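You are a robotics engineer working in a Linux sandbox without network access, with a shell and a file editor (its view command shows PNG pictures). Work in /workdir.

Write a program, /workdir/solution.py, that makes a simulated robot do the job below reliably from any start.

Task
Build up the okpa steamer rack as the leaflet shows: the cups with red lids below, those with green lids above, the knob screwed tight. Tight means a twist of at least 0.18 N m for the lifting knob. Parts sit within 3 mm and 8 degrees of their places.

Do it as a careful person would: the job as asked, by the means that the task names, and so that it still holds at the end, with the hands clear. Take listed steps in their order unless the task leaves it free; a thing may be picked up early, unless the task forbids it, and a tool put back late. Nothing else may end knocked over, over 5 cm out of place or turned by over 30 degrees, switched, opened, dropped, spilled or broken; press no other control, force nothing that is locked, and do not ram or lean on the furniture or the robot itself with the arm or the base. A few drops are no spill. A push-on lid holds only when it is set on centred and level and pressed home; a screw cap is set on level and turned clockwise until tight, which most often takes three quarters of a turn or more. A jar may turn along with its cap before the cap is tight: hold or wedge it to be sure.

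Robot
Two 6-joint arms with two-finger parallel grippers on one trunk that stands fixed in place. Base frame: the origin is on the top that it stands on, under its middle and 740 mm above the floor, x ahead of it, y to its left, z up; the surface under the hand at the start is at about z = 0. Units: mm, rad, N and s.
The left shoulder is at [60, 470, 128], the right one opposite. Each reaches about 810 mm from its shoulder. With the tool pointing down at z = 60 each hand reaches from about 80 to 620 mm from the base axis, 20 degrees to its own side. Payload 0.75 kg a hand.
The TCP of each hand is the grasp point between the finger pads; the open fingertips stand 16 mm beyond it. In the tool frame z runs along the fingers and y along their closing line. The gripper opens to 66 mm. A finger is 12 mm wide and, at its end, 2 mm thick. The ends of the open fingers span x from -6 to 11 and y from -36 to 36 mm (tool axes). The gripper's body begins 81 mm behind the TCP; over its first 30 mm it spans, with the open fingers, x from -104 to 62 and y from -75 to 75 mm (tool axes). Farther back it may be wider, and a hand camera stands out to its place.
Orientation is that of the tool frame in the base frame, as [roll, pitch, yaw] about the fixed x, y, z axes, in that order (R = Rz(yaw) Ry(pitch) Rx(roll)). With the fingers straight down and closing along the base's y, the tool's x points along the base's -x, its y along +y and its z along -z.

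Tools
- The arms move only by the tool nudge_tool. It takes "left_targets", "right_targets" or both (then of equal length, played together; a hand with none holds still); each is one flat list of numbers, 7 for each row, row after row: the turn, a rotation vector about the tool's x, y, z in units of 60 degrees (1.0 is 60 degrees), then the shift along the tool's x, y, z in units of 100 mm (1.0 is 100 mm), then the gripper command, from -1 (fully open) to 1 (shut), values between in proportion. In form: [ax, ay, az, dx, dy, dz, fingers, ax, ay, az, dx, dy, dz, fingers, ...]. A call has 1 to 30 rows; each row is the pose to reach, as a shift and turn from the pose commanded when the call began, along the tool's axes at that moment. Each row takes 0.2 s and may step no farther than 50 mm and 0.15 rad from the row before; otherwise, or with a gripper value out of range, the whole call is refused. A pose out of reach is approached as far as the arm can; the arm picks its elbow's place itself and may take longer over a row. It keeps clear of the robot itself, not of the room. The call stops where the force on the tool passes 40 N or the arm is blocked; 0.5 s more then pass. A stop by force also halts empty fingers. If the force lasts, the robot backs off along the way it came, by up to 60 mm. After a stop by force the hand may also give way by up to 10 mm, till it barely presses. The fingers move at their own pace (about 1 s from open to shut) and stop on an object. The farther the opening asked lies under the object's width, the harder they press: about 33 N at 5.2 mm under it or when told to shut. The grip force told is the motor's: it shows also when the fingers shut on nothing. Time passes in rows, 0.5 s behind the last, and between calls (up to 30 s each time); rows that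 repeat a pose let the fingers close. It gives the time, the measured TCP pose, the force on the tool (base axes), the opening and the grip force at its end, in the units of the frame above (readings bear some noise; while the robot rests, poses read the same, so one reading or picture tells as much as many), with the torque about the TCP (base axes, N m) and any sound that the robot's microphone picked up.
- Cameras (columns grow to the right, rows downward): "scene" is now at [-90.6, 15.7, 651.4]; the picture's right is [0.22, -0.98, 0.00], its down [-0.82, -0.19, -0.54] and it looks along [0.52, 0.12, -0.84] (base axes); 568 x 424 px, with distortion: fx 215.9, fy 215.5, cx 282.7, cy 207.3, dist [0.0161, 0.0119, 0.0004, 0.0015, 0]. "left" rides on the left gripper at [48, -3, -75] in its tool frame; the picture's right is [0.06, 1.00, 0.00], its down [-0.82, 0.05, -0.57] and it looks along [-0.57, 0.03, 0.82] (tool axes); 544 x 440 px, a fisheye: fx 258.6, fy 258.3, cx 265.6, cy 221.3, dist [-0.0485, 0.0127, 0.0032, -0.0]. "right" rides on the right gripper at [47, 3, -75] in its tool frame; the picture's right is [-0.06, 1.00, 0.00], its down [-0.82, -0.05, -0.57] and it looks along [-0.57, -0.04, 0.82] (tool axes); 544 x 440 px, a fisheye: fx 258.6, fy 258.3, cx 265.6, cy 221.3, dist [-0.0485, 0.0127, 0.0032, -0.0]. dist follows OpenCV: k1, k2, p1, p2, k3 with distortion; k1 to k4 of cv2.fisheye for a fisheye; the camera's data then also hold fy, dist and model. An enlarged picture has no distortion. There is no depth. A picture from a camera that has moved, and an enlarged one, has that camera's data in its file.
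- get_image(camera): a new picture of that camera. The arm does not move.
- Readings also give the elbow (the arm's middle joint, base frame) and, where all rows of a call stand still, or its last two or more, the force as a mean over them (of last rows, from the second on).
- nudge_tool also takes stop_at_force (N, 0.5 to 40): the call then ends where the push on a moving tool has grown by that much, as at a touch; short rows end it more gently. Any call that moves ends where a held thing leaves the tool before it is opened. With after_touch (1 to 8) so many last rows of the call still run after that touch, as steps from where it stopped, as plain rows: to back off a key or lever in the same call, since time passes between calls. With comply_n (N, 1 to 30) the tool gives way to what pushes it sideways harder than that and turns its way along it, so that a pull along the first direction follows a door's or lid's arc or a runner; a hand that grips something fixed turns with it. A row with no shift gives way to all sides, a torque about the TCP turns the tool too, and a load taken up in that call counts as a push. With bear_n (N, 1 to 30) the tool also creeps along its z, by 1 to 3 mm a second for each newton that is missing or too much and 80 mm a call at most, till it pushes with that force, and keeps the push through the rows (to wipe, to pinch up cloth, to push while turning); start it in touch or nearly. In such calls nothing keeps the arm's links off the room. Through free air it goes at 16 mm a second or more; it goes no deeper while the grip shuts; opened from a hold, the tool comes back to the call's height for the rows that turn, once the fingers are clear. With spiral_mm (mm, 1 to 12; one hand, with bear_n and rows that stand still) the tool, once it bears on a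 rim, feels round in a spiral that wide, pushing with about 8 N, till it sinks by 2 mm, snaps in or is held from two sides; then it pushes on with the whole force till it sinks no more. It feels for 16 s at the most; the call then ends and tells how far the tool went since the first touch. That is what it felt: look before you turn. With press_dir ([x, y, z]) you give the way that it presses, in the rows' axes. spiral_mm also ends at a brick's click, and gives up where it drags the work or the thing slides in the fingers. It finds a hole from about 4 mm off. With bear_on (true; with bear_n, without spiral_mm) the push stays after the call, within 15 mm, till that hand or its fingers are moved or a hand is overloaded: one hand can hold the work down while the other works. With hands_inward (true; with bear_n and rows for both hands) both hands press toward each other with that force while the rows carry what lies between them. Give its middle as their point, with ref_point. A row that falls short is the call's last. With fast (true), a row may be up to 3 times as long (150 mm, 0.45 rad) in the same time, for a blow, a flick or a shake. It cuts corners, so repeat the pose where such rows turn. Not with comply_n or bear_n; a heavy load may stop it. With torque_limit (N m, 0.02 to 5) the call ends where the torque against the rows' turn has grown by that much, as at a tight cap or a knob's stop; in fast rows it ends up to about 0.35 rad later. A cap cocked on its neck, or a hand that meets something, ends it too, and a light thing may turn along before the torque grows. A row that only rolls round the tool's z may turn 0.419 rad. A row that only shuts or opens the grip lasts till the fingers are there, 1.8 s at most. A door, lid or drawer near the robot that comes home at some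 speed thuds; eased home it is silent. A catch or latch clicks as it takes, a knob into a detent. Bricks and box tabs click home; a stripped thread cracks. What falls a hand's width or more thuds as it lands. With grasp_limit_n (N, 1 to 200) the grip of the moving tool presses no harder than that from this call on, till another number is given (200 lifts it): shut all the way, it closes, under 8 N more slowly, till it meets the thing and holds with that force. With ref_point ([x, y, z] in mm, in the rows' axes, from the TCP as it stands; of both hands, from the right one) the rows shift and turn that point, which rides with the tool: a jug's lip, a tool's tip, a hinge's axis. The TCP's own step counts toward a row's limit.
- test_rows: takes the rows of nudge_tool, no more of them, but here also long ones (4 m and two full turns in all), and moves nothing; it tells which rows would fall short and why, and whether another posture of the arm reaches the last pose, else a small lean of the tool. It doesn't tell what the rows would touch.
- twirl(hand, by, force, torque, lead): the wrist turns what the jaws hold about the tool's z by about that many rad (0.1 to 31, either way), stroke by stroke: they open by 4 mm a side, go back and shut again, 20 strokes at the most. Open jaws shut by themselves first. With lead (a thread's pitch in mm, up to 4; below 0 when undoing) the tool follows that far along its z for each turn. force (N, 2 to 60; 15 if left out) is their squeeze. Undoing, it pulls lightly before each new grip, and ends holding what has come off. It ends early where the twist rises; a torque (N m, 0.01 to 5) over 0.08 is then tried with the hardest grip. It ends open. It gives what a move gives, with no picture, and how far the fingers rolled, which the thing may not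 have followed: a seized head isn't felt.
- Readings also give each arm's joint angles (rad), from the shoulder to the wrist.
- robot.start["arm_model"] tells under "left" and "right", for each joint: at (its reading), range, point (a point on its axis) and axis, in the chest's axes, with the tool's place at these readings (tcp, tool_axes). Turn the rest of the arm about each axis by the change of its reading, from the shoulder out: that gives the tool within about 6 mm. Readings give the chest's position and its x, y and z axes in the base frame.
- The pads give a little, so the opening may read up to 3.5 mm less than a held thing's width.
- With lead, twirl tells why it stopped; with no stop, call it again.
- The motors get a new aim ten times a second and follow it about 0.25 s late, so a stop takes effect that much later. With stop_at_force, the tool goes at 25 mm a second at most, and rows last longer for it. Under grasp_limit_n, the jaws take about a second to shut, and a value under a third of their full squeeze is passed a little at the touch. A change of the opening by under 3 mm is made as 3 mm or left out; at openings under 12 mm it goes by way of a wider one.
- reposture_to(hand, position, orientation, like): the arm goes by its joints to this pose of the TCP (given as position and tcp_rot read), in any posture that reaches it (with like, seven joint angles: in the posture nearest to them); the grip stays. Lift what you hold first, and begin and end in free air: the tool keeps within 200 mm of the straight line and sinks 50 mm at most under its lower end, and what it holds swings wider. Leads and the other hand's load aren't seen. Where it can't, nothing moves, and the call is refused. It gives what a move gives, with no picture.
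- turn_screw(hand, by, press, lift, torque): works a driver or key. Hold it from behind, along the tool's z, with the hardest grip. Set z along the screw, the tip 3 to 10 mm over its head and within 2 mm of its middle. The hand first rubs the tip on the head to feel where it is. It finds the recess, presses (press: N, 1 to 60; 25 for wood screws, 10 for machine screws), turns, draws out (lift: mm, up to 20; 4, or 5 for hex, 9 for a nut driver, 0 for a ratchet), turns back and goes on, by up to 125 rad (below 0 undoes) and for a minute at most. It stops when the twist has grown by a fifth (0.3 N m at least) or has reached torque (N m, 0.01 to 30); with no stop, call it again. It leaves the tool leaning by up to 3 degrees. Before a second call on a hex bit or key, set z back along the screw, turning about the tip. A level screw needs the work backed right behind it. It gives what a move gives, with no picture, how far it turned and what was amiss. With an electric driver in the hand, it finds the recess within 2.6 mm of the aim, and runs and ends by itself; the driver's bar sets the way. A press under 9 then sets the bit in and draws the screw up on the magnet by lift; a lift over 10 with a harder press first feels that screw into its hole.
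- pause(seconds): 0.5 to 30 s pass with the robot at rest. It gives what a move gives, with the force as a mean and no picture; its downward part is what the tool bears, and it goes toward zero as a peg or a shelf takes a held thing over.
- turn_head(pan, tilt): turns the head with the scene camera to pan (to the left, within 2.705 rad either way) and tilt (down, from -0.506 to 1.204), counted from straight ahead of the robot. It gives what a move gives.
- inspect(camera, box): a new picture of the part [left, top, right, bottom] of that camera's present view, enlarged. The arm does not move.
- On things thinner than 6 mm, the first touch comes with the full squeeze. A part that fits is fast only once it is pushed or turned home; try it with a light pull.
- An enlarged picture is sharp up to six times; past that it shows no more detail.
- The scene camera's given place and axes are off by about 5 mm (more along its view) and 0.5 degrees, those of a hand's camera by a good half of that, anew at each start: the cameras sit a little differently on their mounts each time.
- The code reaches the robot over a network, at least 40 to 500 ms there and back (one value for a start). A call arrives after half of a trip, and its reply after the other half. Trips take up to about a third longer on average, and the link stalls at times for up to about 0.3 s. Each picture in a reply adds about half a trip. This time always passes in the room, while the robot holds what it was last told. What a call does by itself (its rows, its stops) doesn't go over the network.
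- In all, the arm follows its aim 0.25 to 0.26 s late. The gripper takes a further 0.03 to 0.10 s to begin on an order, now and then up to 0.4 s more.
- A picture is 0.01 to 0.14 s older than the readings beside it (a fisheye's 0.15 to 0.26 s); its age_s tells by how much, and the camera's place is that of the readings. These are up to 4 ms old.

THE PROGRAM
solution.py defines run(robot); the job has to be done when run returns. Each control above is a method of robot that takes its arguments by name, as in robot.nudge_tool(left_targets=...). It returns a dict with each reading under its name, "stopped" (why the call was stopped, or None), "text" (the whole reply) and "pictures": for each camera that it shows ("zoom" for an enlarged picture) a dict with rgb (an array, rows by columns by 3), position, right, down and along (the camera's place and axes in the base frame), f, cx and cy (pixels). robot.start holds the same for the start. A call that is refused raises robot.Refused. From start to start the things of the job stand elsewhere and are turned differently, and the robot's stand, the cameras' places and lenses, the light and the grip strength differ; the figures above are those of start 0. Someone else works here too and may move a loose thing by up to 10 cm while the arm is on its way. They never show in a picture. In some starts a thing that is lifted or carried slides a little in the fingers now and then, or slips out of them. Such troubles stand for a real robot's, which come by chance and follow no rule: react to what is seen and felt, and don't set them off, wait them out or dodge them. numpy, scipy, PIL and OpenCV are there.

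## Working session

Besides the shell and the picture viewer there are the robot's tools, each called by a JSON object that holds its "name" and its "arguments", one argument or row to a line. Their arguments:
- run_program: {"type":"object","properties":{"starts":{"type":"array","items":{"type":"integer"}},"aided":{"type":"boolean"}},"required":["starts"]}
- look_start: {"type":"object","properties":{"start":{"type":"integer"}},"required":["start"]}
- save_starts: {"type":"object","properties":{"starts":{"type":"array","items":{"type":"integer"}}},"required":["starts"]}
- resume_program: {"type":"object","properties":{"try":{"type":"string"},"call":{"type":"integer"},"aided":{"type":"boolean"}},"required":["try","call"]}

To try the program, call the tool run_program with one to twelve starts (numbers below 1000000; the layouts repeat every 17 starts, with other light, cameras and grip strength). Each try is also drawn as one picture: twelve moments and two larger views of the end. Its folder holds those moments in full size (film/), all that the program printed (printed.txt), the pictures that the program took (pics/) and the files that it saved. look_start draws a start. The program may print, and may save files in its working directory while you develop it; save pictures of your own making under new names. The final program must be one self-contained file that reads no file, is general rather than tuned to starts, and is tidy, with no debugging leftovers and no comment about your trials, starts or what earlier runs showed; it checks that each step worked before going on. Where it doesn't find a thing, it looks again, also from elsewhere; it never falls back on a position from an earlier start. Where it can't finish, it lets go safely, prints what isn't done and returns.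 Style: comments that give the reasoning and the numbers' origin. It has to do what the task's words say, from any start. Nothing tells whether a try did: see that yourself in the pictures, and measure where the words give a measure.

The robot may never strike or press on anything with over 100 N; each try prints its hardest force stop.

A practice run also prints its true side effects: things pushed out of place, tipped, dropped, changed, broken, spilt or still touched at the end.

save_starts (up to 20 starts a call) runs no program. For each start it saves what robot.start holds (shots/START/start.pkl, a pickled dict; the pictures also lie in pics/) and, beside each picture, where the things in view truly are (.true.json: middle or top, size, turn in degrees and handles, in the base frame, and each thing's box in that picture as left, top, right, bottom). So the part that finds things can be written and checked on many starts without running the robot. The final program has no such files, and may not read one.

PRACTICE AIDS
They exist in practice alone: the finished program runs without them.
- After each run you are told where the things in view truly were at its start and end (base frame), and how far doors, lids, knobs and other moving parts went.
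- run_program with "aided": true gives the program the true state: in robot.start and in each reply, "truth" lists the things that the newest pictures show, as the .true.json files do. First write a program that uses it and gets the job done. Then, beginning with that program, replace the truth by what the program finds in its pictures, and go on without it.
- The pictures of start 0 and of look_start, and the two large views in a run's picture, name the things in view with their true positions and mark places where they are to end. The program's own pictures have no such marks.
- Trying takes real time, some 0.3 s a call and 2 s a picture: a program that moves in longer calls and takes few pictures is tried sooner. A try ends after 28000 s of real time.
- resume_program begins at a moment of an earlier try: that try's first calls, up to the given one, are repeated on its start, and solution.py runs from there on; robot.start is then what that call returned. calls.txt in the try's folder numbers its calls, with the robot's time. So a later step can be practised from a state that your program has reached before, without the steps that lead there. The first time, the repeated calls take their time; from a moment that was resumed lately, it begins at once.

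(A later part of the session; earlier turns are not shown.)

View /tmp/m.png

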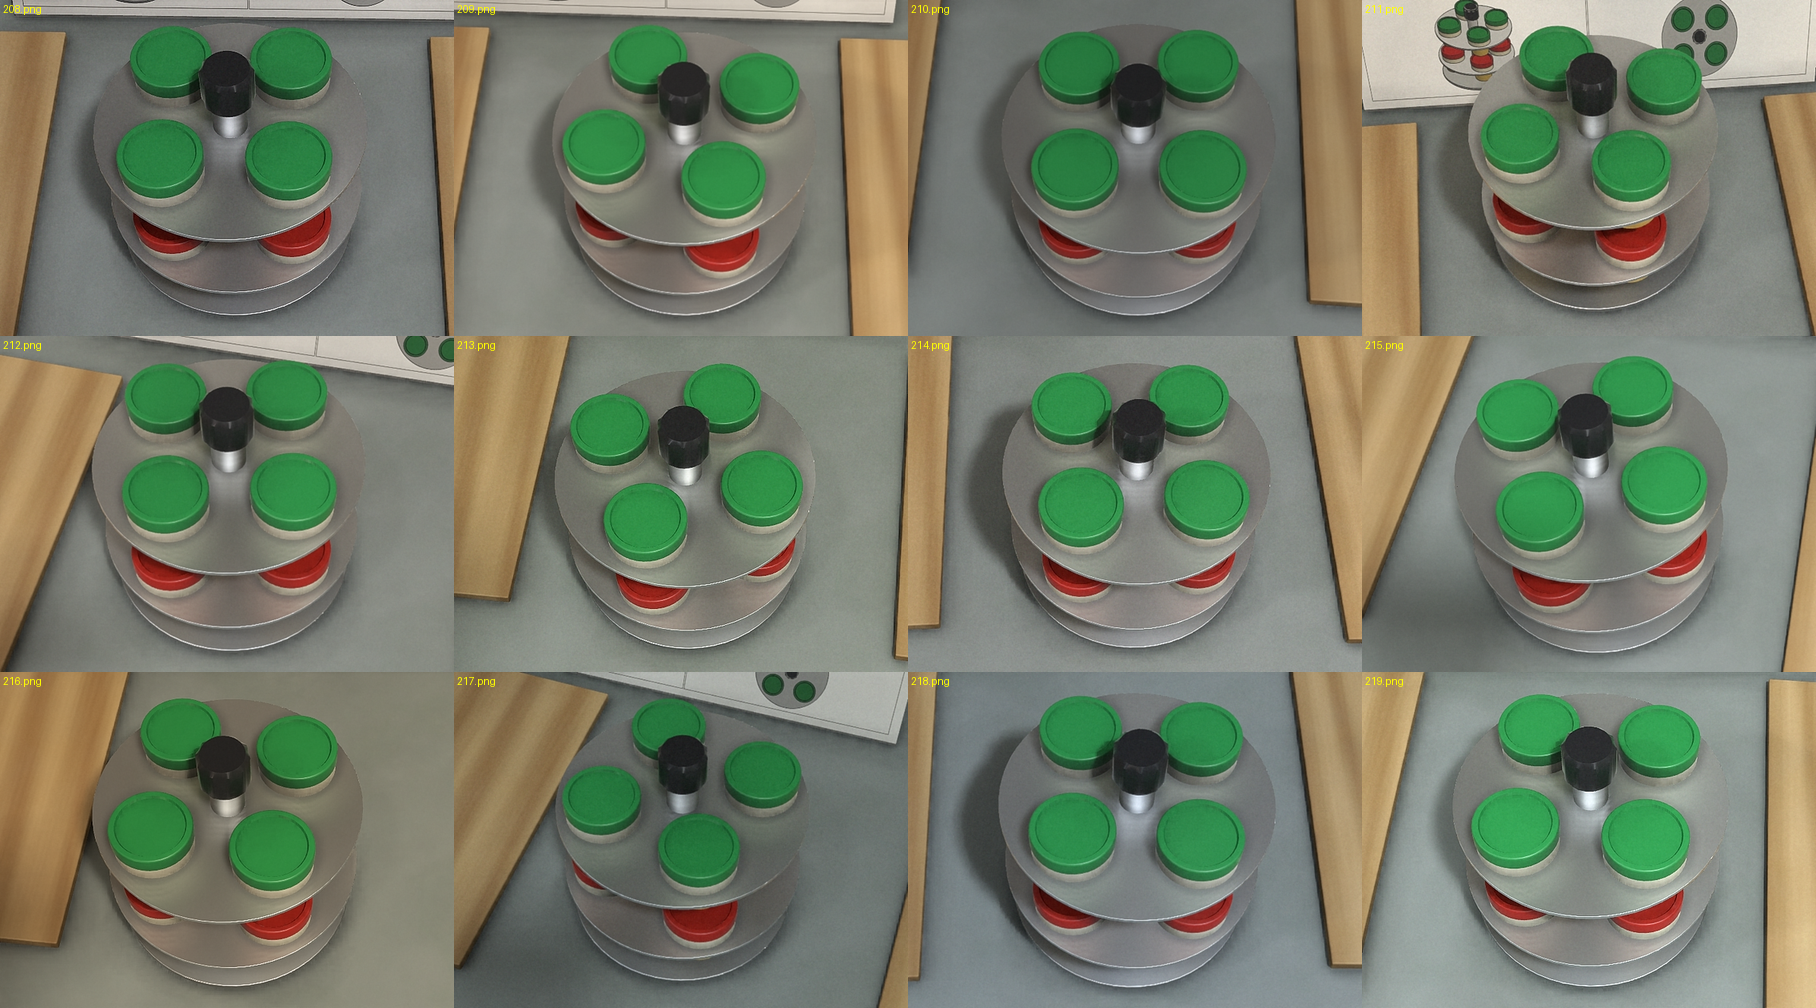

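View /tmp/m2.png

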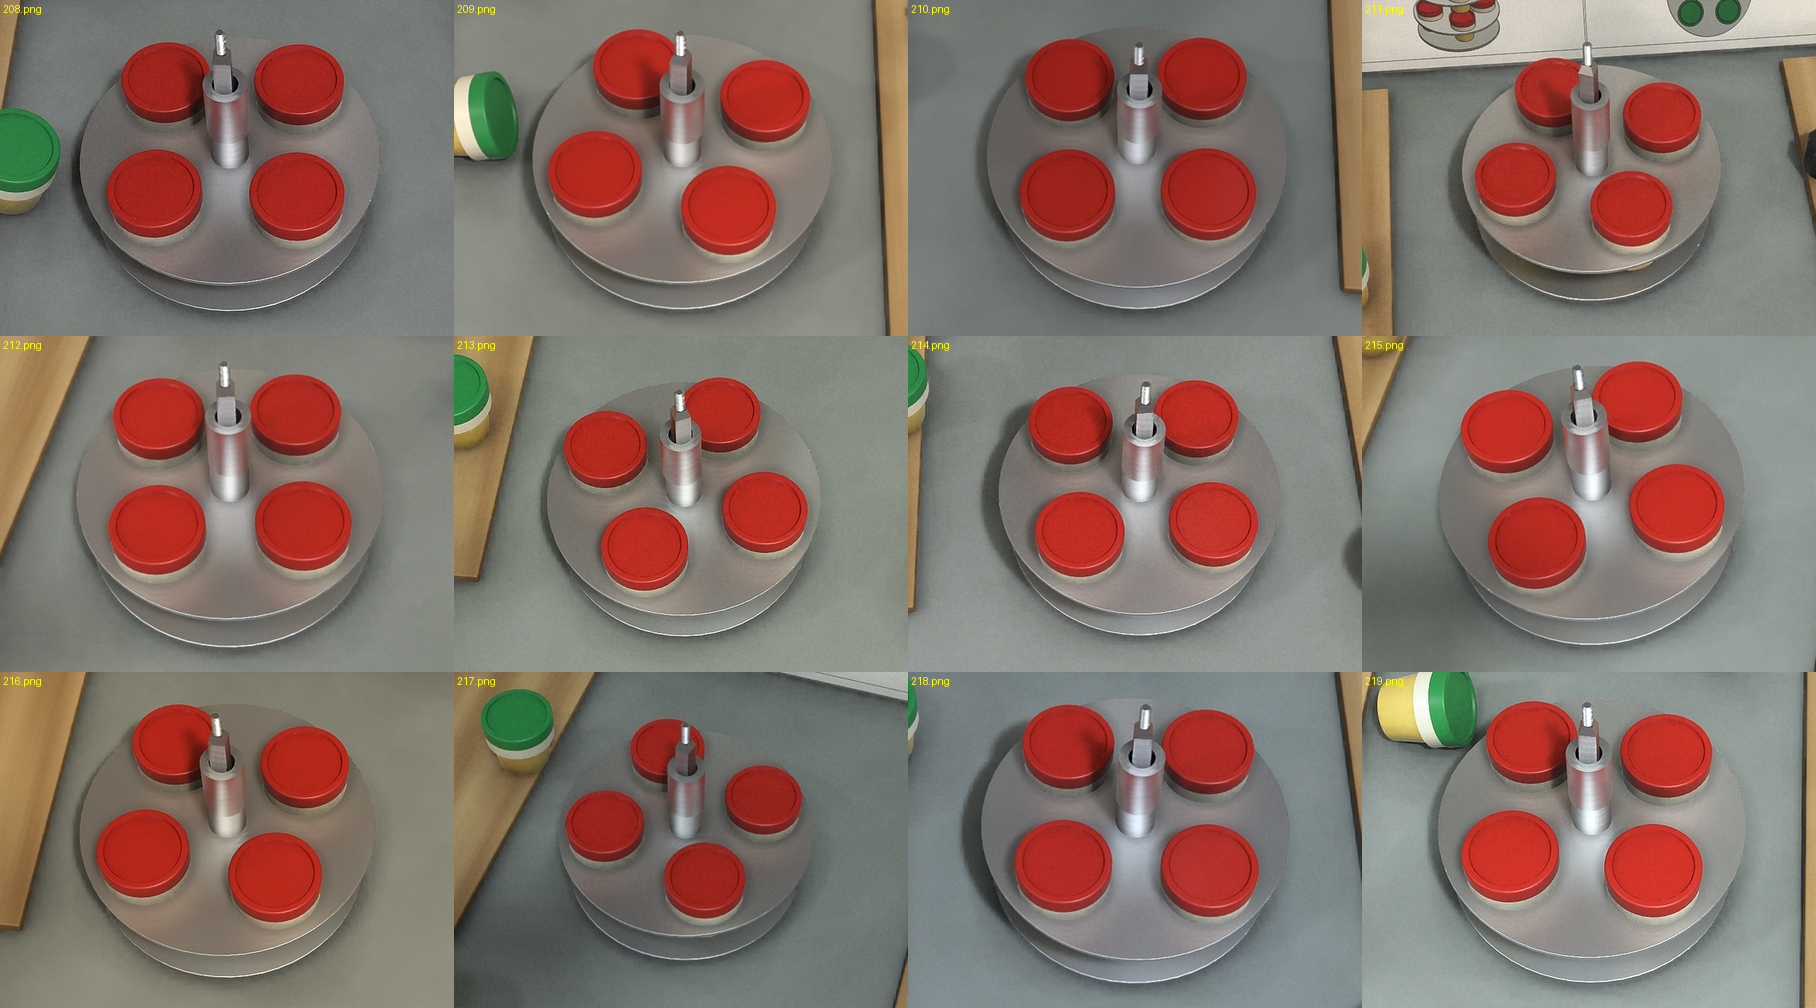

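View /workdir/runs/050_start211/film.png

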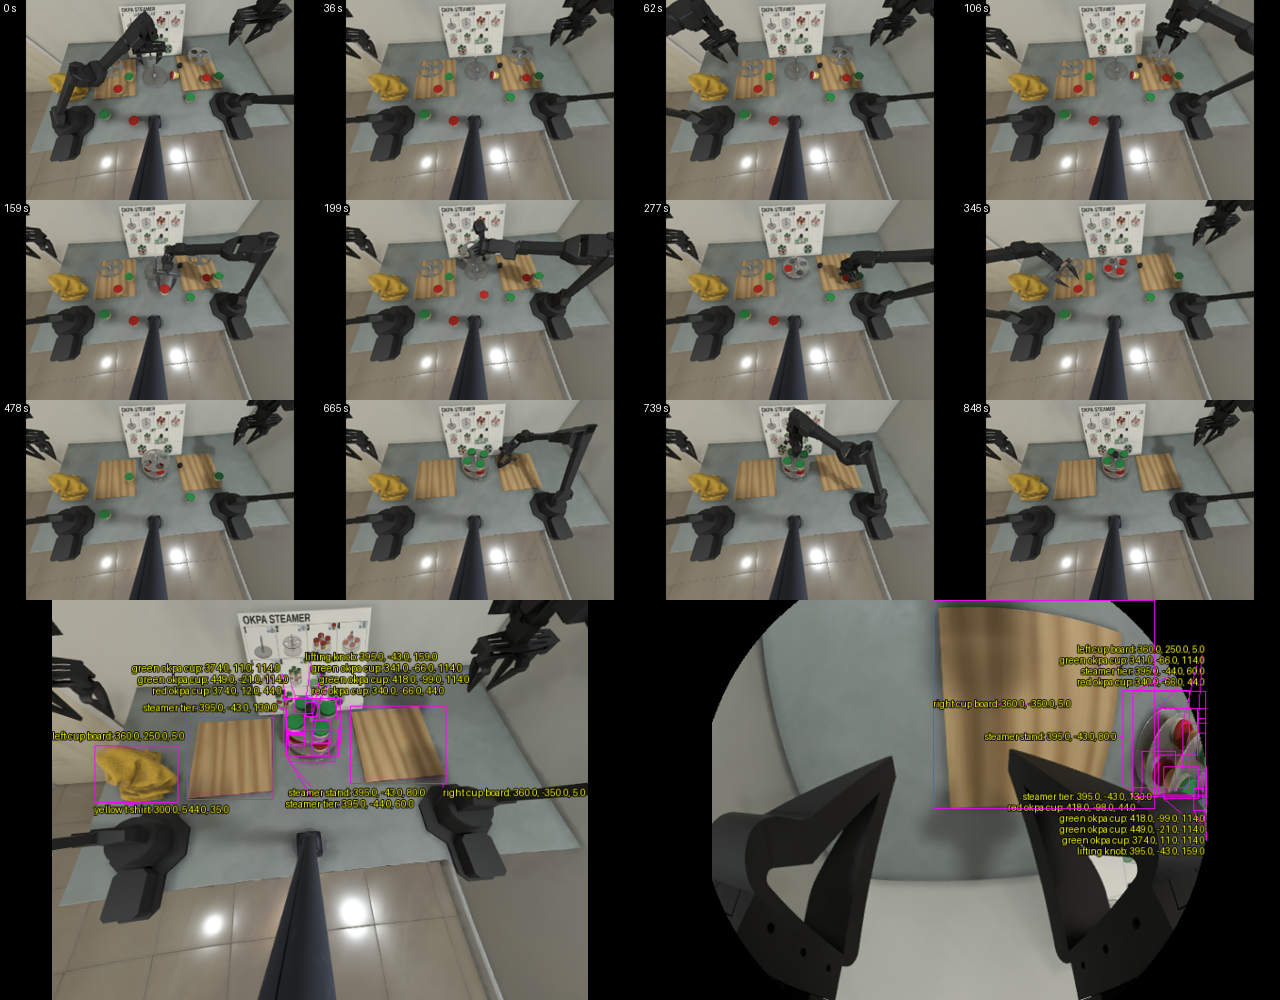

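{"name": "run_program", "arguments": {
  "starts": [220,221,222,223,224,225,226,227,228,229,230,231]
}}

```text
start 220: the program ran to its end; ended at 761 s after 578 calls; force stops 0; side effects: none; picture: runs/051_start220/film.png
truly, at the start (base frame, mm): steamer stand middle [325.0, 7.0, 80.0], turned -91.0 degrees; steamer tier middle [424.0, 384.0, 24.0], turned -90.0 degrees; red okpa cup middle [53.0, 252.0, 26.0], turned -119.0 degrees; red okpa cup middle [241.0, -268.0, 35.0], turned 131.0 degrees; red okpa cup middle [139.0, 303.0, 26.0], turned -3.0 degrees; red okpa cup middle [478.0, 33.0, 26.0], turned 95.0 degrees; steamer tier middle [445.0, -346.0, 24.0], turned 161.0 degrees; green okpa cup middle [206.0, -361.0, 35.0], turned -124.0 degrees; green okpa cup middle [236.0, 213.0, 35.0], turned 153.0 degrees; green okpa cup middle [114.0, -113.0, 26.0], turned -82.0 degrees; green okpa cup middle [398.0, 183.0, 30.0], turned -105.0 degrees; spacer sleeve middle [370.0, 258.0, 29.0], turned 133.0 degrees; lifting knob middle [494.0, -44.0, 14.0], turned -124.0 degrees; yellow t-shirt middle [300.0, 644.0, 35.0], its own corners (two of the hem, then the upper outer ends) [[295.0, 563.0, 2.0], [277.0, 639.0, 1.0], [398.0, 660.0, 1.0], [227.0, 583.0, 3.0]], the middle of its top edge [353.0, 736.0, 2.0], 17% lying open; right cup board middle [362.0, -251.0, 5.0], turned -89.0 degrees; left cup board middle [366.0, 344.0, 5.0], turned -90.0 degrees
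truly, at the end (base frame, mm): steamer stand middle [326.0, 6.0, 80.0], turned -91.0 degrees; steamer tier middle [326.0, 6.0, 130.0], turned 179.0 degrees; red okpa cup middle [285.0, 49.0, 44.0], turned -113.0 degrees; red okpa cup middle [283.0, -35.0, 44.0], turned -169.0 degrees; red okpa cup middle [366.0, -36.0, 44.0], turned -38.0 degrees; red okpa cup middle [367.0, 46.0, 44.0], turned 59.0 degrees; steamer tier middle [326.0, 6.0, 60.0], turned 179.0 degrees; green okpa cup middle [367.0, -38.0, 114.0], turned -157.0 degrees; green okpa cup middle [284.0, 48.0, 114.0], turned 153.0 degrees; green okpa cup middle [282.0, -35.0, 114.0], turned -104.0 degrees; green okpa cup middle [368.0, 47.0, 114.0], turned -105.0 degrees; lifting knob middle [326.0, 6.0, 159.0], turned -125.0 degrees; yellow t-shirt middle [300.0, 644.0, 35.0], its own corners (two of the hem, then the upper outer ends) [[295.0, 563.0, 2.0], [277.0, 639.0, 1.0], [398.0, 660.0, 1.0], [227.0, 583.0, 3.0]], the middle of its top edge [353.0, 736.0, 2.0], 17% lying open; left cup board middle [366.0, 344.0, 5.0], turned -90.0 degrees; right cup board middle [362.0, -251.0, 5.0], turned -89.0 degrees
The rack is built and its knob is tight.

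start 221: the program ran to its end; ended at 851 s after 620 calls; force stops 0; side effects: none; picture: runs/051_start221/film.png
truly, at the start (base frame, mm): steamer stand middle [339.0, 150.0, 80.0], turned 90.0 degrees; steamer tier middle [407.0, 474.0, 24.0], turned 85.0 degrees; red okpa cup middle [113.0, 291.0, 26.0], turned -158.0 degrees; red okpa cup middle [261.0, -224.0, 35.0], turned 100.0 degrees; red okpa cup middle [233.0, 519.0, 35.0], turned -72.0 degrees; red okpa cup middle [328.0, -68.0, 35.0], turned 79.0 degrees; steamer tier middle [425.0, -278.0, 24.0], turned -102.0 degrees; green okpa cup middle [238.0, -303.0, 35.0], turned 90.0 degrees; green okpa cup middle [204.0, 430.0, 35.0], turned 5.0 degrees; green okpa cup middle [111.0, -67.0, 26.0], turned 134.0 degrees; green okpa cup middle [472.0, 312.0, 35.0], turned 75.0 degrees; spacer sleeve middle [473.0, 154.0, 20.0], turned 31.0 degrees; lifting knob middle [484.0, 75.0, 14.0], turned 10.0 degrees; right cup board middle [360.0, -200.0, 5.0], turned -90.0 degrees; steamer leaflet middle [640.0, 100.0, 133.0], turned -90.0 degrees; left cup board middle [360.0, 400.0, 5.0], turned -90.0 degrees
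truly, at the end (base frame, mm): steamer stand middle [341.0, 150.0, 80.0], turned 90.0 degrees; steamer tier middle [341.0, 149.0, 60.0], turned 0.0 degrees; red okpa cup middle [299.0, 192.0, 44.0], turned -64.0 degrees; red okpa cup middle [381.0, 108.0, 44.0], turned 30.0 degrees; red okpa cup middle [299.0, 107.0, 44.0], turned 138.0 degrees; steamer tier middle [340.0, 150.0, 130.0], turned -1.0 degrees; green okpa cup middle [381.0, 109.0, 114.0], turned 57.0 degrees; green okpa cup middle [300.0, 192.0, 114.0], turned -51.0 degrees; green okpa cup middle [298.0, 109.0, 114.0], turned 157.0 degrees; green okpa cup middle [383.0, 192.0, 114.0], turned 58.0 degrees; lifting knob middle [341.0, 150.0, 159.0], turned -20.0 degrees; left cup board middle [360.0, 400.0, 5.0], turned -90.0 degrees; yellow t-shirt middle [300.0, 694.0, 35.0], its own corners (two of the hem, then the upper outer ends) [[295.0, 613.0, 2.0], [277.0, 689.0, 1.0], [398.0, 710.0, 1.0], [227.0, 633.0, 3.0]], the middle of its top edge [353.0, 786.0, 2.0], 17% lying open; right cup board middle [360.0, -200.0, 5.0], turned -90.0 degrees
Looking again: a cup has left its place.
The rack is built and its knob is tight.

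start 222: the program ran to its end; ended at 769 s after 601 calls; force stops 0; side effects: none; picture: runs/051_start222/film.png
truly, at the start (base frame, mm): steamer stand middle [336.0, 68.0, 80.0], turned -82.0 degrees; steamer tier middle [414.0, 421.0, 24.0], turned 89.0 degrees; red okpa cup middle [87.0, 333.0, 26.0], turned -81.0 degrees; red okpa cup middle [248.0, -199.0, 35.0], turned 171.0 degrees; red okpa cup middle [115.0, 219.0, 26.0], turned 32.0 degrees; red okpa cup middle [488.0, -35.0, 26.0], turned -78.0 degrees; steamer tier middle [414.0, -372.0, 24.0], turned -175.0 degrees; green okpa cup middle [251.0, -337.0, 35.0], turned 130.0 degrees; green okpa cup middle [271.0, 356.0, 35.0], turned -178.0 degrees; green okpa cup middle [234.0, -110.0, 35.0], turned 26.0 degrees; green okpa cup middle [397.0, 226.0, 35.0], turned 85.0 degrees; spacer sleeve middle [475.0, 269.0, 29.0], turned -175.0 degrees; lifting knob middle [387.0, -163.0, 23.0], turned -96.0 degrees; yellow t-shirt middle [300.0, 644.0, 35.0], its own corners (two of the hem, then the upper outer ends) [[295.0, 563.0, 2.0], [277.0, 639.0, 1.0], [398.0, 660.0, 1.0], [227.0, 583.0, 3.0]], the middle of its top edge [353.0, 736.0, 2.0], 17% lying open; right cup board middle [354.0, -251.0, 5.0], turned -90.0 degrees; left cup board middle [360.0, 350.0, 5.0], turned -90.0 degrees
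truly, at the end (base frame, mm): steamer stand middle [335.0, 69.0, 80.0], turned -84.0 degrees; steamer tier middle [336.0, 69.0, 60.0], turned 6.0 degrees; red okpa cup middle [381.0, 32.0, 44.0], turned 140.0 degrees; red okpa cup middle [290.0, 107.0, 44.0], turned 63.0 degrees; red okpa cup middle [297.0, 24.0, 44.0], turned -69.0 degrees; steamer tier middle [336.0, 69.0, 130.0], turned -174.0 degrees; green okpa cup middle [382.0, 31.0, 114.0], turned 111.0 degrees; green okpa cup middle [373.0, 115.0, 114.0], turned 156.0 degrees; green okpa cup middle [298.0, 24.0, 114.0], turned -8.0 degrees; green okpa cup middle [291.0, 107.0, 114.0], turned 44.0 degrees; lifting knob middle [335.0, 69.0, 159.0], turned -137.0 degrees; left cup board middle [360.0, 350.0, 5.0], turned -90.0 degrees; yellow t-shirt middle [300.0, 644.0, 35.0], its own corners (two of the hem, then the upper outer ends) [[295.0, 563.0, 2.0], [277.0, 639.0, 1.0], [398.0, 660.0, 1.0], [227.0, 583.0, 3.0]], the middle of its top edge [353.0, 736.0, 2.0], 17% lying open; right cup board middle [354.0, -251.0, 5.0], turned -90.0 degrees
Looking again: the left arm stopped short: stopped in row 5 (left hand): the held thing left the tool; the commanded pose is now the measured one.
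The rack is built and its knob is tight.

start 223: the program ran to its end; ended at 950 s after 600 calls; force stops 0; side effects: none; picture: runs/051_start223/film.png
truly, at the start (base frame, mm): steamer stand middle [293.0, 74.0, 80.0], turned 3.0 degrees; steamer tier middle [466.0, 395.0, 24.0], turned -84.0 degrees; red okpa cup middle [250.0, 460.0, 35.0], turned 62.0 degrees; red okpa cup middle [228.0, -261.0, 35.0], turned 130.0 degrees; red okpa cup middle [162.0, 233.0, 26.0], turned 119.0 degrees; red okpa cup middle [481.0, 48.0, 26.0], turned -66.0 degrees; steamer tier middle [432.0, -328.0, 24.0], turned 26.0 degrees; green okpa cup middle [227.0, -349.0, 35.0], turned 90.0 degrees; green okpa cup middle [118.0, 328.0, 26.0], turned -85.0 degrees; green okpa cup middle [205.0, -130.0, 35.0], turned 128.0 degrees; green okpa cup middle [501.0, -56.0, 26.0], turned -90.0 degrees; spacer sleeve middle [468.0, 153.0, 20.0], turned 5.0 degrees; lifting knob middle [423.0, -86.0, 14.0], turned -46.0 degrees; yellow t-shirt middle [300.0, 644.0, 35.0], its own corners (two of the hem, then the upper outer ends) [[295.0, 563.0, 2.0], [277.0, 639.0, 1.0], [398.0, 660.0, 1.0], [227.0, 583.0, 3.0]], the middle of its top edge [353.0, 736.0, 2.0], 17% lying open; left cup board middle [351.0, 341.0, 5.0], turned -88.0 degrees; right cup board middle [350.0, -247.0, 5.0], turned -90.0 degrees
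truly, at the end (base frame, mm): steamer stand middle [294.0, 71.0, 80.0], turned 0.0 degrees; steamer tier middle [294.0, 71.0, 60.0], turned 179.0 degrees; red okpa cup middle [334.0, 29.0, 44.0], turned 64.0 degrees; red okpa cup middle [253.0, 30.0, 44.0], turned -179.0 degrees; red okpa cup middle [254.0, 113.0, 44.0], turned 130.0 degrees; steamer tier middle [294.0, 71.0, 130.0], turned 90.0 degrees; green okpa cup middle [337.0, 112.0, 114.0], turned 62.0 degrees; green okpa cup middle [252.0, 112.0, 114.0], turned -83.0 degrees; green okpa cup middle [337.0, 30.0, 114.0], turned 77.0 degrees; green okpa cup middle [253.0, 31.0, 114.0], turned -61.0 degrees; lifting knob middle [294.0, 71.0, 159.0], turned -73.0 degrees; yellow t-shirt middle [300.0, 644.0, 35.0], its own corners (two of the hem, then the upper outer ends) [[295.0, 563.0, 2.0], [277.0, 639.0, 1.0], [398.0, 660.0, 1.0], [227.0, 583.0, 3.0]], the middle of its top edge [353.0, 736.0, 2.0], 17% lying open; left cup board middle [351.0, 341.0, 5.0], turned -88.0 degrees; right cup board middle [350.0, -247.0, 5.0], turned -90.0 degrees
The rack is built and its knob is tight.

start 224: the program ran to its end; ended at 576 s after 404 calls; force stops 0; side effects: none; picture: runs/051_start224/film.png
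truly, at the start (base frame, mm): steamer stand middle [311.0, 136.0, 80.0], turned 25.0 degrees; steamer tier middle [418.0, 490.0, 24.0], turned -90.0 degrees; red okpa cup middle [211.0, 587.0, 35.0], turned 1.0 degrees; red okpa cup middle [259.0, -102.0, 35.0], turned -155.0 degrees; red okpa cup middle [101.0, 317.0, 26.0], turned -3.0 degrees; red okpa cup middle [489.0, 88.0, 26.0], turned 173.0 degrees; steamer tier middle [443.0, -281.0, 24.0], turned 174.0 degrees; green okpa cup middle [132.0, -242.0, 26.0], turned 129.0 degrees; green okpa cup middle [213.0, 450.0, 35.0], turned 58.0 degrees; green okpa cup middle [103.0, -23.0, 26.0], turned 113.0 degrees; green okpa cup middle [373.0, 270.0, 25.0], turned -179.0 degrees; spacer sleeve middle [426.0, 279.0, 13.0], turned 0.0 degrees; lifting knob middle [393.0, -60.0, 23.0], turned 149.0 degrees; right cup board middle [360.0, -150.0, 5.0], turned -90.0 degrees; steamer leaflet middle [639.0, 170.0, 133.0], turned -89.0 degrees; left cup board middle [360.0, 450.0, 5.0], turned -90.0 degrees
truly, at the end (base frame, mm): steamer stand middle [311.0, 135.0, 80.0], turned 25.0 degrees; steamer tier middle [311.0, 135.0, 60.0], turned -154.0 degrees; red okpa cup middle [330.0, 190.0, 44.0], turned -77.0 degrees; red okpa cup middle [366.0, 116.0, 44.0], turned 152.0 degrees; red okpa cup middle [256.0, 155.0, 44.0], turned -62.0 degrees; red okpa cup middle [291.0, 79.0, 44.0], turned -173.0 degrees; steamer tier middle [443.0, -281.0, 24.0], turned 174.0 degrees; green okpa cup middle [132.0, -242.0, 26.0], turned 129.0 degrees; green okpa cup middle [213.0, 450.0, 35.0], turned 58.0 degrees; green okpa cup middle [103.0, -23.0, 26.0], turned 113.0 degrees; green okpa cup middle [132.0, 94.0, 26.0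], turned 145.0 degrees; spacer sleeve middle [426.0, 279.0, 13.0], turned 0.0 degrees; lifting knob middle [393.0, -60.0, 23.0], turned 149.0 degrees; left cup board middle [360.0, 450.0, 5.0], turned -90.0 degrees; yellow t-shirt middle [300.0, 744.0, 35.0], its own corners (two of the hem, then the upper outer ends) [[295.0, 663.0, 2.0], [277.0, 739.0, 1.0], [398.0, 760.0, 1.0], [227.0, 683.0, 3.0]], the middle of its top edge [353.0, 836.0, 2.0], 17% lying open; right cup board middle [360.0, -150.0, 5.0], turned -90.0 degrees
Looking again: no grip takes the sleeve anywhere.
Looking again: no grip takes the sleeve anywhere.
Looking again: no grip takes the sleeve anywhere.
Looking again: no grip takes the sleeve anywhere.
Looking again: no grip takes the sleeve anywhere.
Looking again: no grip takes the sleeve anywhere.
Looking again: no grip takes the sleeve anywhere.
Looking again: no grip takes the sleeve anywhere.
Looking again: no grip takes the sleeve anywhere.
Not done: sleeve, tier, green cup, green cup, green cup, green cup, knob, tightening the knob.

start 225: the program ran to its end; ended at 780 s after 585 calls; force stops 0; side effects: none; picture: runs/051_start225/film.png
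truly, at the start (base frame, mm): steamer stand middle [330.0, 50.0, 80.0], turned -90.0 degrees; steamer tier middle [418.0, 390.0, 24.0], turned -90.0 degrees; red okpa cup middle [32.0, 301.0, 26.0], turned -176.0 degrees; red okpa cup middle [270.0, -268.0, 35.0], turned 149.0 degrees; red okpa cup middle [130.0, 233.0, 26.0], turned 121.0 degrees; red okpa cup middle [483.0, 55.0, 26.0], turned -9.0 degrees; steamer tier middle [479.0, -290.0, 24.0], turned -5.0 degrees; green okpa cup middle [238.0, -353.0, 35.0], turned 90.0 degrees; green okpa cup middle [265.0, 377.0, 35.0], turned 63.0 degrees; green okpa cup middle [152.0, -110.0, 25.0], turned -99.0 degrees; green okpa cup middle [330.0, 190.0, 30.0], turned 33.0 degrees; spacer sleeve middle [489.0, 143.0, 20.0], turned -111.0 degrees; lifting knob middle [507.0, -134.0, 23.0], turned 110.0 degrees; right cup board middle [360.0, -250.0, 5.0], turned -90.0 degrees; steamer leaflet middle [640.0, 50.0, 133.0], turned -90.0 degrees; left cup board middle [360.0, 350.0, 5.0], turned -90.0 degrees
truly, at the end (base frame, mm): steamer stand middle [332.0, 48.0, 80.0], turned -90.0 degrees; steamer tier middle [332.0, 49.0, 60.0], turned 180.0 degrees; red okpa cup middle [374.0, 90.0, 44.0], turned -26.0 degrees; red okpa cup middle [374.0, 7.0, 44.0], turned 82.0 degrees; red okpa cup middle [291.0, 90.0, 44.0], turned 149.0 degrees; red okpa cup middle [290.0, 6.0, 44.0], turned -8.0 degrees; steamer tier middle [332.0, 48.0, 130.0], turned 89.0 degrees; green okpa cup middle [289.0, 7.0, 114.0], turned 57.0 degrees; green okpa cup middle [292.0, 90.0, 114.0], turned 34.0 degrees; green okpa cup middle [373.0, 5.0, 114.0], turned -175.0 degrees; green okpa cup middle [374.0, 89.0, 114.0], turned 35.0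 degrees; lifting knob middle [332.0, 48.0, 159.0], turned 119.0 degrees; yellow t-shirt middle [300.0, 644.0, 35.0], its own corners (two of the hem, then the upper outer ends) [[295.0, 563.0, 2.0], [277.0, 639.0, 1.0], [398.0, 661.0, 1.0], [227.0, 583.0, 3.0]], the middle of its top edge [352.0, 736.0, 2.0], 17% lying open; left cup board middle [360.0, 350.0, 5.0], turned -90.0 degrees; right cup board middle [360.0, -250.0, 5.0], turned -90.0 degrees
Looking again: the knob, the rack or the grip gave way before the twist was reached.
The rack is built and its knob is tight.

start 226: the program ran to its end; ended at 940 s after 626 calls; force stops 0; side effects: none; picture: runs/051_start226/film.png
truly, at the start (base frame, mm): steamer stand middle [323.0, 23.0, 80.0], turned -105.0 degrees; steamer tier middle [434.0, 389.0, 24.0], turned 167.0 degrees; red okpa cup middle [259.0, 260.0, 35.0], turned 30.0 degrees; red okpa cup middle [238.0, -265.0, 35.0], turned 130.0 degrees; red okpa cup middle [256.0, 375.0, 35.0], turned 171.0 degrees; red okpa cup middle [493.0, -44.0, 26.0], turned -97.0 degrees; steamer tier middle [467.0, -346.0, 24.0], turned -25.0 degrees; green okpa cup middle [211.0, -366.0, 35.0], turned 149.0 degrees; green okpa cup middle [103.0, 263.0, 26.0], turned 91.0 degrees; green okpa cup middle [238.0, -177.0, 35.0], turned 170.0 degrees; green okpa cup middle [359.0, 167.0, 25.0], turned 3.0 degrees; spacer sleeve middle [491.0, 50.0, 20.0], turned 0.0 degrees; lifting knob middle [461.0, -153.0, 23.0], turned -94.0 degrees; right cup board middle [360.0, -250.0, 5.0], turned -90.0 degrees; steamer leaflet middle [640.0, 50.0, 133.0], turned -90.0 degrees; left cup board middle [360.0, 350.0, 5.0], turned -90.0 degrees
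truly, at the end (base frame, mm): steamer stand middle [323.0, 24.0, 80.0], turned -105.0 degrees; steamer tier middle [323.0, 24.0, 60.0], turned 75.0 degrees; red okpa cup middle [293.0, 75.0, 44.0], turned 17.0 degrees; red okpa cup middle [273.0, -7.0, 44.0], turned -175.0 degrees; red okpa cup middle [373.0, 54.0, 44.0], turned -177.0 degrees; red okpa cup middle [354.0, -27.0, 44.0], turned -62.0 degrees; steamer tier middle [323.0, 24.0, 130.0], turned 76.0 degrees; green okpa cup middle [354.0, -27.0, 114.0], turned 101.0 degrees; green okpa cup middle [292.0, 75.0, 114.0], turned 19.0 degrees; green okpa cup middle [273.0, -5.0, 114.0], turned 178.0 degrees; green okpa cup middle [375.0, 53.0, 114.0], turned -3.0 degrees; lifting knob middle [323.0, 24.0, 159.0], turned -98.0 degrees; left cup board middle [360.0, 350.0, 5.0], turned -90.0 degrees; yellow t-shirt middle [300.0, 644.0, 35.0], its own corners (two of the hem, then the upper outer ends) [[295.0, 563.0, 2.0], [277.0, 639.0, 1.0], [398.0, 661.0, 1.0], [227.0, 583.0, 3.0]], the middle of its top edge [352.0, 736.0, 2.0], 17% lying open; right cup board middle [360.0, -250.0, 5.0], turned -90.0 degrees
The rack is built and its knob is tight.

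start 227: the program ran to its end; ended at 758 s after 580 calls; force stops 0; side effects: none; picture: runs/051_start227/film.png
truly, at the start (base frame, mm): steamer stand middle [268.0, 22.0, 80.0], turned 4.0 degrees; steamer tier middle [462.0, 390.0, 24.0], turned 92.0 degrees; red okpa cup middle [249.0, 438.0, 35.0], turned -176.0 degrees; red okpa cup middle [238.0, -265.0, 35.0], turned 130.0 degrees; red okpa cup middle [205.0, 220.0, 35.0], turned -25.0 degrees; red okpa cup middle [352.0, -146.0, 35.0], turned 21.0 degrees; steamer tier middle [469.0, -350.0, 24.0], turned 126.0 degrees; green okpa cup middle [238.0, -353.0, 35.0], turned 90.0 degrees; green okpa cup middle [85.0, 284.0, 26.0], turned 80.0 degrees; green okpa cup middle [92.0, -111.0, 26.0], turned -44.0 degrees; green okpa cup middle [322.0, 240.0, 35.0], turned -146.0 degrees; spacer sleeve middle [469.0, 148.0, 20.0], turned -48.0 degrees; lifting knob middle [481.0, -14.0, 14.0], turned 110.0 degrees; right cup board middle [360.0, -250.0, 5.0], turned -90.0 degrees; steamer leaflet middle [643.0, 51.0, 133.0], turned -89.0 degrees; left cup board middle [350.0, 345.0, 5.0], turned -86.0 degrees
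truly, at the end (base frame, mm): steamer stand middle [272.0, 19.0, 80.0], turned 3.0 degrees; steamer tier middle [272.0, 19.0, 60.0], turned 4.0 degrees; red okpa cup middle [233.0, -25.0, 44.0], turned -165.0 degrees; red okpa cup middle [228.0, 58.0, 44.0], turned -24.0 degrees; red okpa cup middle [316.0, -20.0, 44.0], turned 43.0 degrees; steamer tier middle [272.0, 20.0, 130.0], turned -177.0 degrees; green okpa cup middle [316.0, -20.0, 114.0], turned 75.0 degrees; green okpa cup middle [312.0, 64.0, 114.0], turned 50.0 degrees; green okpa cup middle [232.0, -24.0, 114.0], turned -64.0 degrees; green okpa cup middle [227.0, 59.0, 114.0], turned 178.0 degrees; lifting knob middle [272.0, 19.0, 159.0], turned 108.0 degrees; left cup board middle [350.0, 345.0, 5.0], turned -86.0 degrees; yellow t-shirt middle [300.0, 644.0, 35.0], its own corners (two of the hem, then the upper outer ends) [[295.0, 563.0, 2.0], [277.0, 639.0, 1.0], [398.0, 660.0, 1.0], [227.0, 583.0, 3.0]], the middle of its top edge [353.0, 736.0, 2.0], 17% lying open; right cup board middle [360.0, -250.0, 5.0], turned -90.0 degrees
The rack is built and its knob is tight.

start 228: the program ran to its end; ended at 900 s after 649 calls; force stops 0; side effects: none; picture: runs/051_start228/film.png
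truly, at the start (base frame, mm): steamer stand middle [346.0, -25.0, 80.0], turned 157.0 degrees; steamer tier middle [454.0, 297.0, 24.0], turned 2.0 degrees; red okpa cup middle [23.0, 119.0, 26.0], turned 49.0 degrees; red okpa cup middle [260.0, -372.0, 35.0], turned 11.0 degrees; red okpa cup middle [235.0, 216.0, 35.0], turned -68.0 degrees; red okpa cup middle [323.0, -168.0, 25.0], turned 172.0 degrees; steamer tier middle [496.0, -401.0, 24.0], turned -101.0 degrees; green okpa cup middle [267.0, -460.0, 35.0], turned 58.0 degrees; green okpa cup middle [79.0, 289.0, 26.0], turned 94.0 degrees; green okpa cup middle [136.0, -237.0, 26.0], turned 48.0 degrees; green okpa cup middle [324.0, 147.0, 35.0], turned -150.0 degrees; spacer sleeve middle [498.0, 72.0, 20.0], turned -76.0 degrees; lifting knob middle [409.0, -225.0, 23.0], turned -126.0 degrees; yellow t-shirt middle [300.0, 544.0, 35.0], its own corners (two of the hem, then the upper outer ends) [[295.0, 463.0, 2.0], [277.0, 539.0, 1.0], [398.0, 561.0, 1.0], [227.0, 483.0, 3.0]], the middle of its top edge [352.0, 636.0, 2.0], 17% lying open; left cup board middle [360.0, 250.0, 5.0], turned -90.0 degrees; right cup board middle [360.0, -350.0, 5.0], turned -90.0 degrees
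truly, at the end (base frame, mm): steamer stand middle [347.0, -24.0, 80.0], turned 158.0 degrees; steamer tier middle [347.0, -24.0, 130.0], turned -22.0 degrees; red okpa cup middle [370.0, -79.0, 44.0], turned 32.0 degrees; red okpa cup middle [294.0, -47.0, 44.0], turned 94.0 degrees; red okpa cup middle [324.0, 31.0, 44.0], turned -75.0 degrees; red okpa cup middle [402.0, -1.0, 44.0], turned -50.0 degrees; steamer tier middle [347.0, -24.0, 60.0], turned -22.0 degrees; green okpa cup middle [370.0, -79.0, 114.0], turned 51.0 degrees; green okpa cup middle [401.0, -1.0, 114.0], turned -167.0 degrees; green okpa cup middle [292.0, -48.0, 114.0], turned 116.0 degrees; green okpa cup middle [325.0, 30.0, 114.0], turned -153.0 degrees; lifting knob middle [347.0, -24.0, 159.0], turned -136.0 degrees; yellow t-shirt middle [300.0, 544.0, 35.0], its own corners (two of the hem, then the upper outer ends) [[295.0, 463.0, 2.0], [277.0, 539.0, 1.0], [398.0, 561.0, 1.0], [227.0, 483.0, 3.0]], the middle of its top edge [352.0, 636.0, 2.0], 17% lying open; right cup board middle [360.0, -350.0, 5.0], turned -90.0 degrees; left cup board middle [360.0, 250.0, 5.0], turned -90.0 degrees
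Looking again: the left arm stopped short: stopped in row 6 (left hand): the held thing left the tool; the commanded pose is now the measured one.
Looking again: the red cup is no longer where it was.
The rack is built and its knob is tight.

start 229: the program ran to its end; ended at 943 s after 593 calls; force stops 0; side effects: none; picture: runs/051_start229/film.png
truly, at the start (base frame, mm): steamer stand middle [333.0, 128.0, 80.0], turned 104.0 degrees; steamer tier middle [499.0, 429.0, 24.0], turned 7.0 degrees; red okpa cup middle [241.0, 535.0, 35.0], turned -50.0 degrees; red okpa cup middle [238.0, -215.0, 35.0], turned 130.0 degrees; red okpa cup middle [91.0, 258.0, 26.0], turned 162.0 degrees; red okpa cup middle [479.0, -117.0, 35.0], turned 55.0 degrees; steamer tier middle [412.0, -316.0, 24.0], turned -4.0 degrees; green okpa cup middle [238.0, -303.0, 35.0], turned 90.0 degrees; green okpa cup middle [225.0, 431.0, 35.0], turned 162.0 degrees; green okpa cup middle [163.0, -71.0, 25.0], turned 95.0 degrees; green okpa cup middle [495.0, 53.0, 26.0], turned -85.0 degrees; spacer sleeve middle [484.0, 188.0, 20.0], turned -42.0 degrees; lifting knob middle [477.0, -20.0, 14.0], turned 160.0 degrees; right cup board middle [360.0, -200.0, 5.0], turned -90.0 degrees; steamer leaflet middle [640.0, 100.0, 133.0], turned -90.0 degrees; left cup board middle [336.0, 405.0, 5.0], turned -91.0 degrees
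truly, at the end (base frame, mm): steamer stand middle [334.0, 128.0, 80.0], turned 104.0 degrees; steamer tier middle [334.0, 128.0, 60.0], turned -76.0 degrees; red okpa cup middle [384.0, 98.0, 44.0], turned 41.0 degrees; red okpa cup middle [284.0, 158.0, 44.0], turned 173.0 degrees; red okpa cup middle [305.0, 78.0, 44.0], turned 100.0 degrees; steamer tier middle [335.0, 128.0, 130.0], turned 105.0 degrees; green okpa cup middle [305.0, 78.0, 114.0], turned 170.0 degrees; green okpa cup middle [283.0, 158.0, 114.0], turned 116.0 degrees; green okpa cup middle [364.0, 179.0, 114.0], turned 177.0 degrees; green okpa cup middle [386.0, 99.0, 114.0], turned -69.0 degrees; lifting knob middle [334.0, 128.0, 159.0], turned 128.0 degrees; left cup board middle [336.0, 405.0, 5.0], turned -91.0 degrees; yellow t-shirt middle [300.0, 694.0, 35.0], its own corners (two of the hem, then the upper outer ends) [[295.0, 613.0, 2.0], [277.0, 689.0, 1.0], [398.0, 710.0, 1.0], [227.0, 633.0, 3.0]], the middle of its top edge [353.0, 786.0, 2.0], 17% lying open; right cup board middle [360.0, -200.0, 5.0], turned -90.0 degrees
The rack is built and its knob is tight.

start 230: the program ran to its end; ended at 965 s after 685 calls; force stops 0; side effects: none; picture: runs/051_start230/film.png
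truly, at the start (base frame, mm): steamer stand middle [269.0, 68.0, 80.0], turned 27.0 degrees; steamer tier middle [504.0, 415.0, 24.0], turned 2.0 degrees; red okpa cup middle [273.0, 478.0, 35.0], turned 149.0 degrees; red okpa cup middle [230.0, -259.0, 35.0], turned 129.0 degrees; red okpa cup middle [170.0, 246.0, 26.0], turned 46.0 degrees; red okpa cup middle [348.0, -65.0, 25.0], turned 179.0 degrees; steamer tier middle [419.0, -391.0, 24.0], turned 95.0 degrees; green okpa cup middle [229.0, -347.0, 35.0], turned 89.0 degrees; green okpa cup middle [81.0, 299.0, 26.0], turned -96.0 degrees; green okpa cup middle [233.0, -135.0, 35.0], turned 164.0 degrees; green okpa cup middle [329.0, 248.0, 35.0], turned -149.0 degrees; spacer sleeve middle [466.0, -19.0, 20.0], turned 60.0 degrees; lifting knob middle [498.0, -116.0, 23.0], turned 149.0 degrees; right cup board middle [353.0, -245.0, 5.0], turned -91.0 degrees; left cup board middle [363.0, 352.0, 5.0], turned -89.0 degrees; yellow t-shirt middle [300.0, 644.0, 35.0], its own corners (two of the hem, then the upper outer ends) [[295.0, 563.0, 2.0], [277.0, 639.0, 1.0], [398.0, 660.0, 1.0], [227.0, 583.0, 3.0]], the middle of its top edge [353.0, 736.0, 2.0], 17% lying open
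truly, at the end (base frame, mm): steamer stand middle [269.0, 68.0, 80.0], turned 27.0 degrees; steamer tier middle [269.0, 68.0, 130.0], turned -64.0 degrees; red okpa cup middle [324.0, 50.0, 44.0], turned 101.0 degrees; red okpa cup middle [250.0, 11.0, 44.0], turned 178.0 degrees; red okpa cup middle [214.0, 87.0, 44.0], turned 118.0 degrees; steamer tier middle [269.0, 68.0, 60.0], turned -153.0 degrees; green okpa cup middle [250.0, 12.0, 114.0], turned 83.0 degrees; green okpa cup middle [214.0, 87.0, 114.0], turned -72.0 degrees; green okpa cup middle [326.0, 50.0, 114.0], turned 140.0 degrees; green okpa cup middle [288.0, 123.0, 114.0], turned -7.0 degrees; lifting knob middle [269.0, 68.0, 159.0], turned 165.0 degrees; yellow t-shirt middle [300.0, 644.0, 35.0], its own corners (two of the hem, then the upper outer ends) [[295.0, 563.0, 2.0], [277.0, 639.0, 1.0], [398.0, 660.0, 1.0], [227.0, 583.0, 3.0]], the middle of its top edge [353.0, 736.0, 2.0], 17% lying open; left cup board middle [363.0, 352.0, 5.0], turned -89.0 degrees; right cup board middle [353.0, -245.0, 5.0], turned -91.0 degrees
Looking again: the left arm stopped short: stopped in row 8 (left hand): the held thing left the tool; the commanded pose is now the measured one.
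Looking again: the left arm stopped short: stopped in row 6 (left hand): the held thing left the tool; the commanded pose is now the measured one.
Looking again: the right arm stopped short: stopped in row 7 (right hand): the held thing left the tool; the commanded pose is now the measured one.
The rack is built and its knob is tight.

start 231: the program ran to its end; ended at 855 s after 643 calls; force stops 0; side effects: none; picture: runs/051_start231/film.png
truly, at the start (base frame, mm): steamer stand middle [274.0, -39.0, 80.0], turned 4.0 degrees; steamer tier middle [444.0, 298.0, 24.0], turned -180.0 degrees; red okpa cup middle [276.0, 244.0, 35.0], turned -113.0 degrees; red okpa cup middle [240.0, -367.0, 35.0], turned -142.0 degrees; red okpa cup middle [33.0, 331.0, 26.0], turned 79.0 degrees; red okpa cup middle [356.0, -228.0, 35.0], turned 2.0 degrees; steamer tier middle [445.0, -404.0, 24.0], turned -12.0 degrees; green okpa cup middle [252.0, -459.0, 35.0], turned -115.0 degrees; green okpa cup middle [75.0, 167.0, 26.0], turned 152.0 degrees; green okpa cup middle [211.0, -223.0, 35.0], turned -95.0 degrees; green okpa cup middle [365.0, 134.0, 35.0], turned -30.0 degrees; spacer sleeve middle [489.0, 77.0, 20.0], turned 175.0 degrees; lifting knob middle [489.0, 4.0, 14.0], turned -97.0 degrees; yellow t-shirt middle [300.0, 544.0, 35.0], its own corners (two of the hem, then the upper outer ends) [[295.0, 463.0, 2.0], [277.0, 539.0, 1.0], [398.0, 560.0, 1.0], [227.0, 483.0, 3.0]], the middle of its top edge [353.0, 636.0, 2.0], 17% lying open; right cup board middle [347.0, -340.0, 5.0], turned -90.0 degrees; left cup board middle [365.0, 256.0, 5.0], turned -89.0 degrees
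truly, at the end (base frame, mm): steamer stand middle [275.0, -38.0, 80.0], turned 4.0 degrees; steamer tier middle [275.0, -38.0, 60.0], turned 93.0 degrees; red okpa cup middle [231.0, 0.0, 44.0], turned -143.0 degrees; red okpa cup middle [318.0, -78.0, 44.0], turned -123.0 degrees; red okpa cup middle [235.0, -82.0, 44.0], turned 35.0 degrees; steamer tier middle [275.0, -38.0, 130.0], turned 93.0 degrees; green okpa cup middle [318.0, -78.0, 114.0], turned -20.0 degrees; green okpa cup middle [315.0, 5.0, 114.0], turned -130.0 degrees; green okpa cup middle [236.0, -83.0, 114.0], turned -87.0 degrees; green okpa cup middle [232.0, 1.0, 114.0], turned -61.0 degrees; lifting knob middle [275.0, -38.0, 159.0], turned -149.0 degrees; yellow t-shirt middle [300.0, 544.0, 35.0], its own corners (two of the hem, then the upper outer ends) [[295.0, 463.0, 2.0], [277.0, 539.0, 1.0], [398.0, 560.0, 1.0], [227.0, 483.0, 3.0]], the middle of its top edge [353.0, 636.0, 2.0], 17% lying open; right cup board middle [347.0, -340.0, 5.0], turned -90.0 degrees; left cup board middle [365.0, 256.0, 5.0], turned -89.0 degrees
Looking again: the right arm stopped short: stopped in row 7 (right hand): the held thing left the tool; the commanded pose is now the measured one.
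Looking again: the green cup is no longer where it was.
The rack is built and its knob is tight.
```

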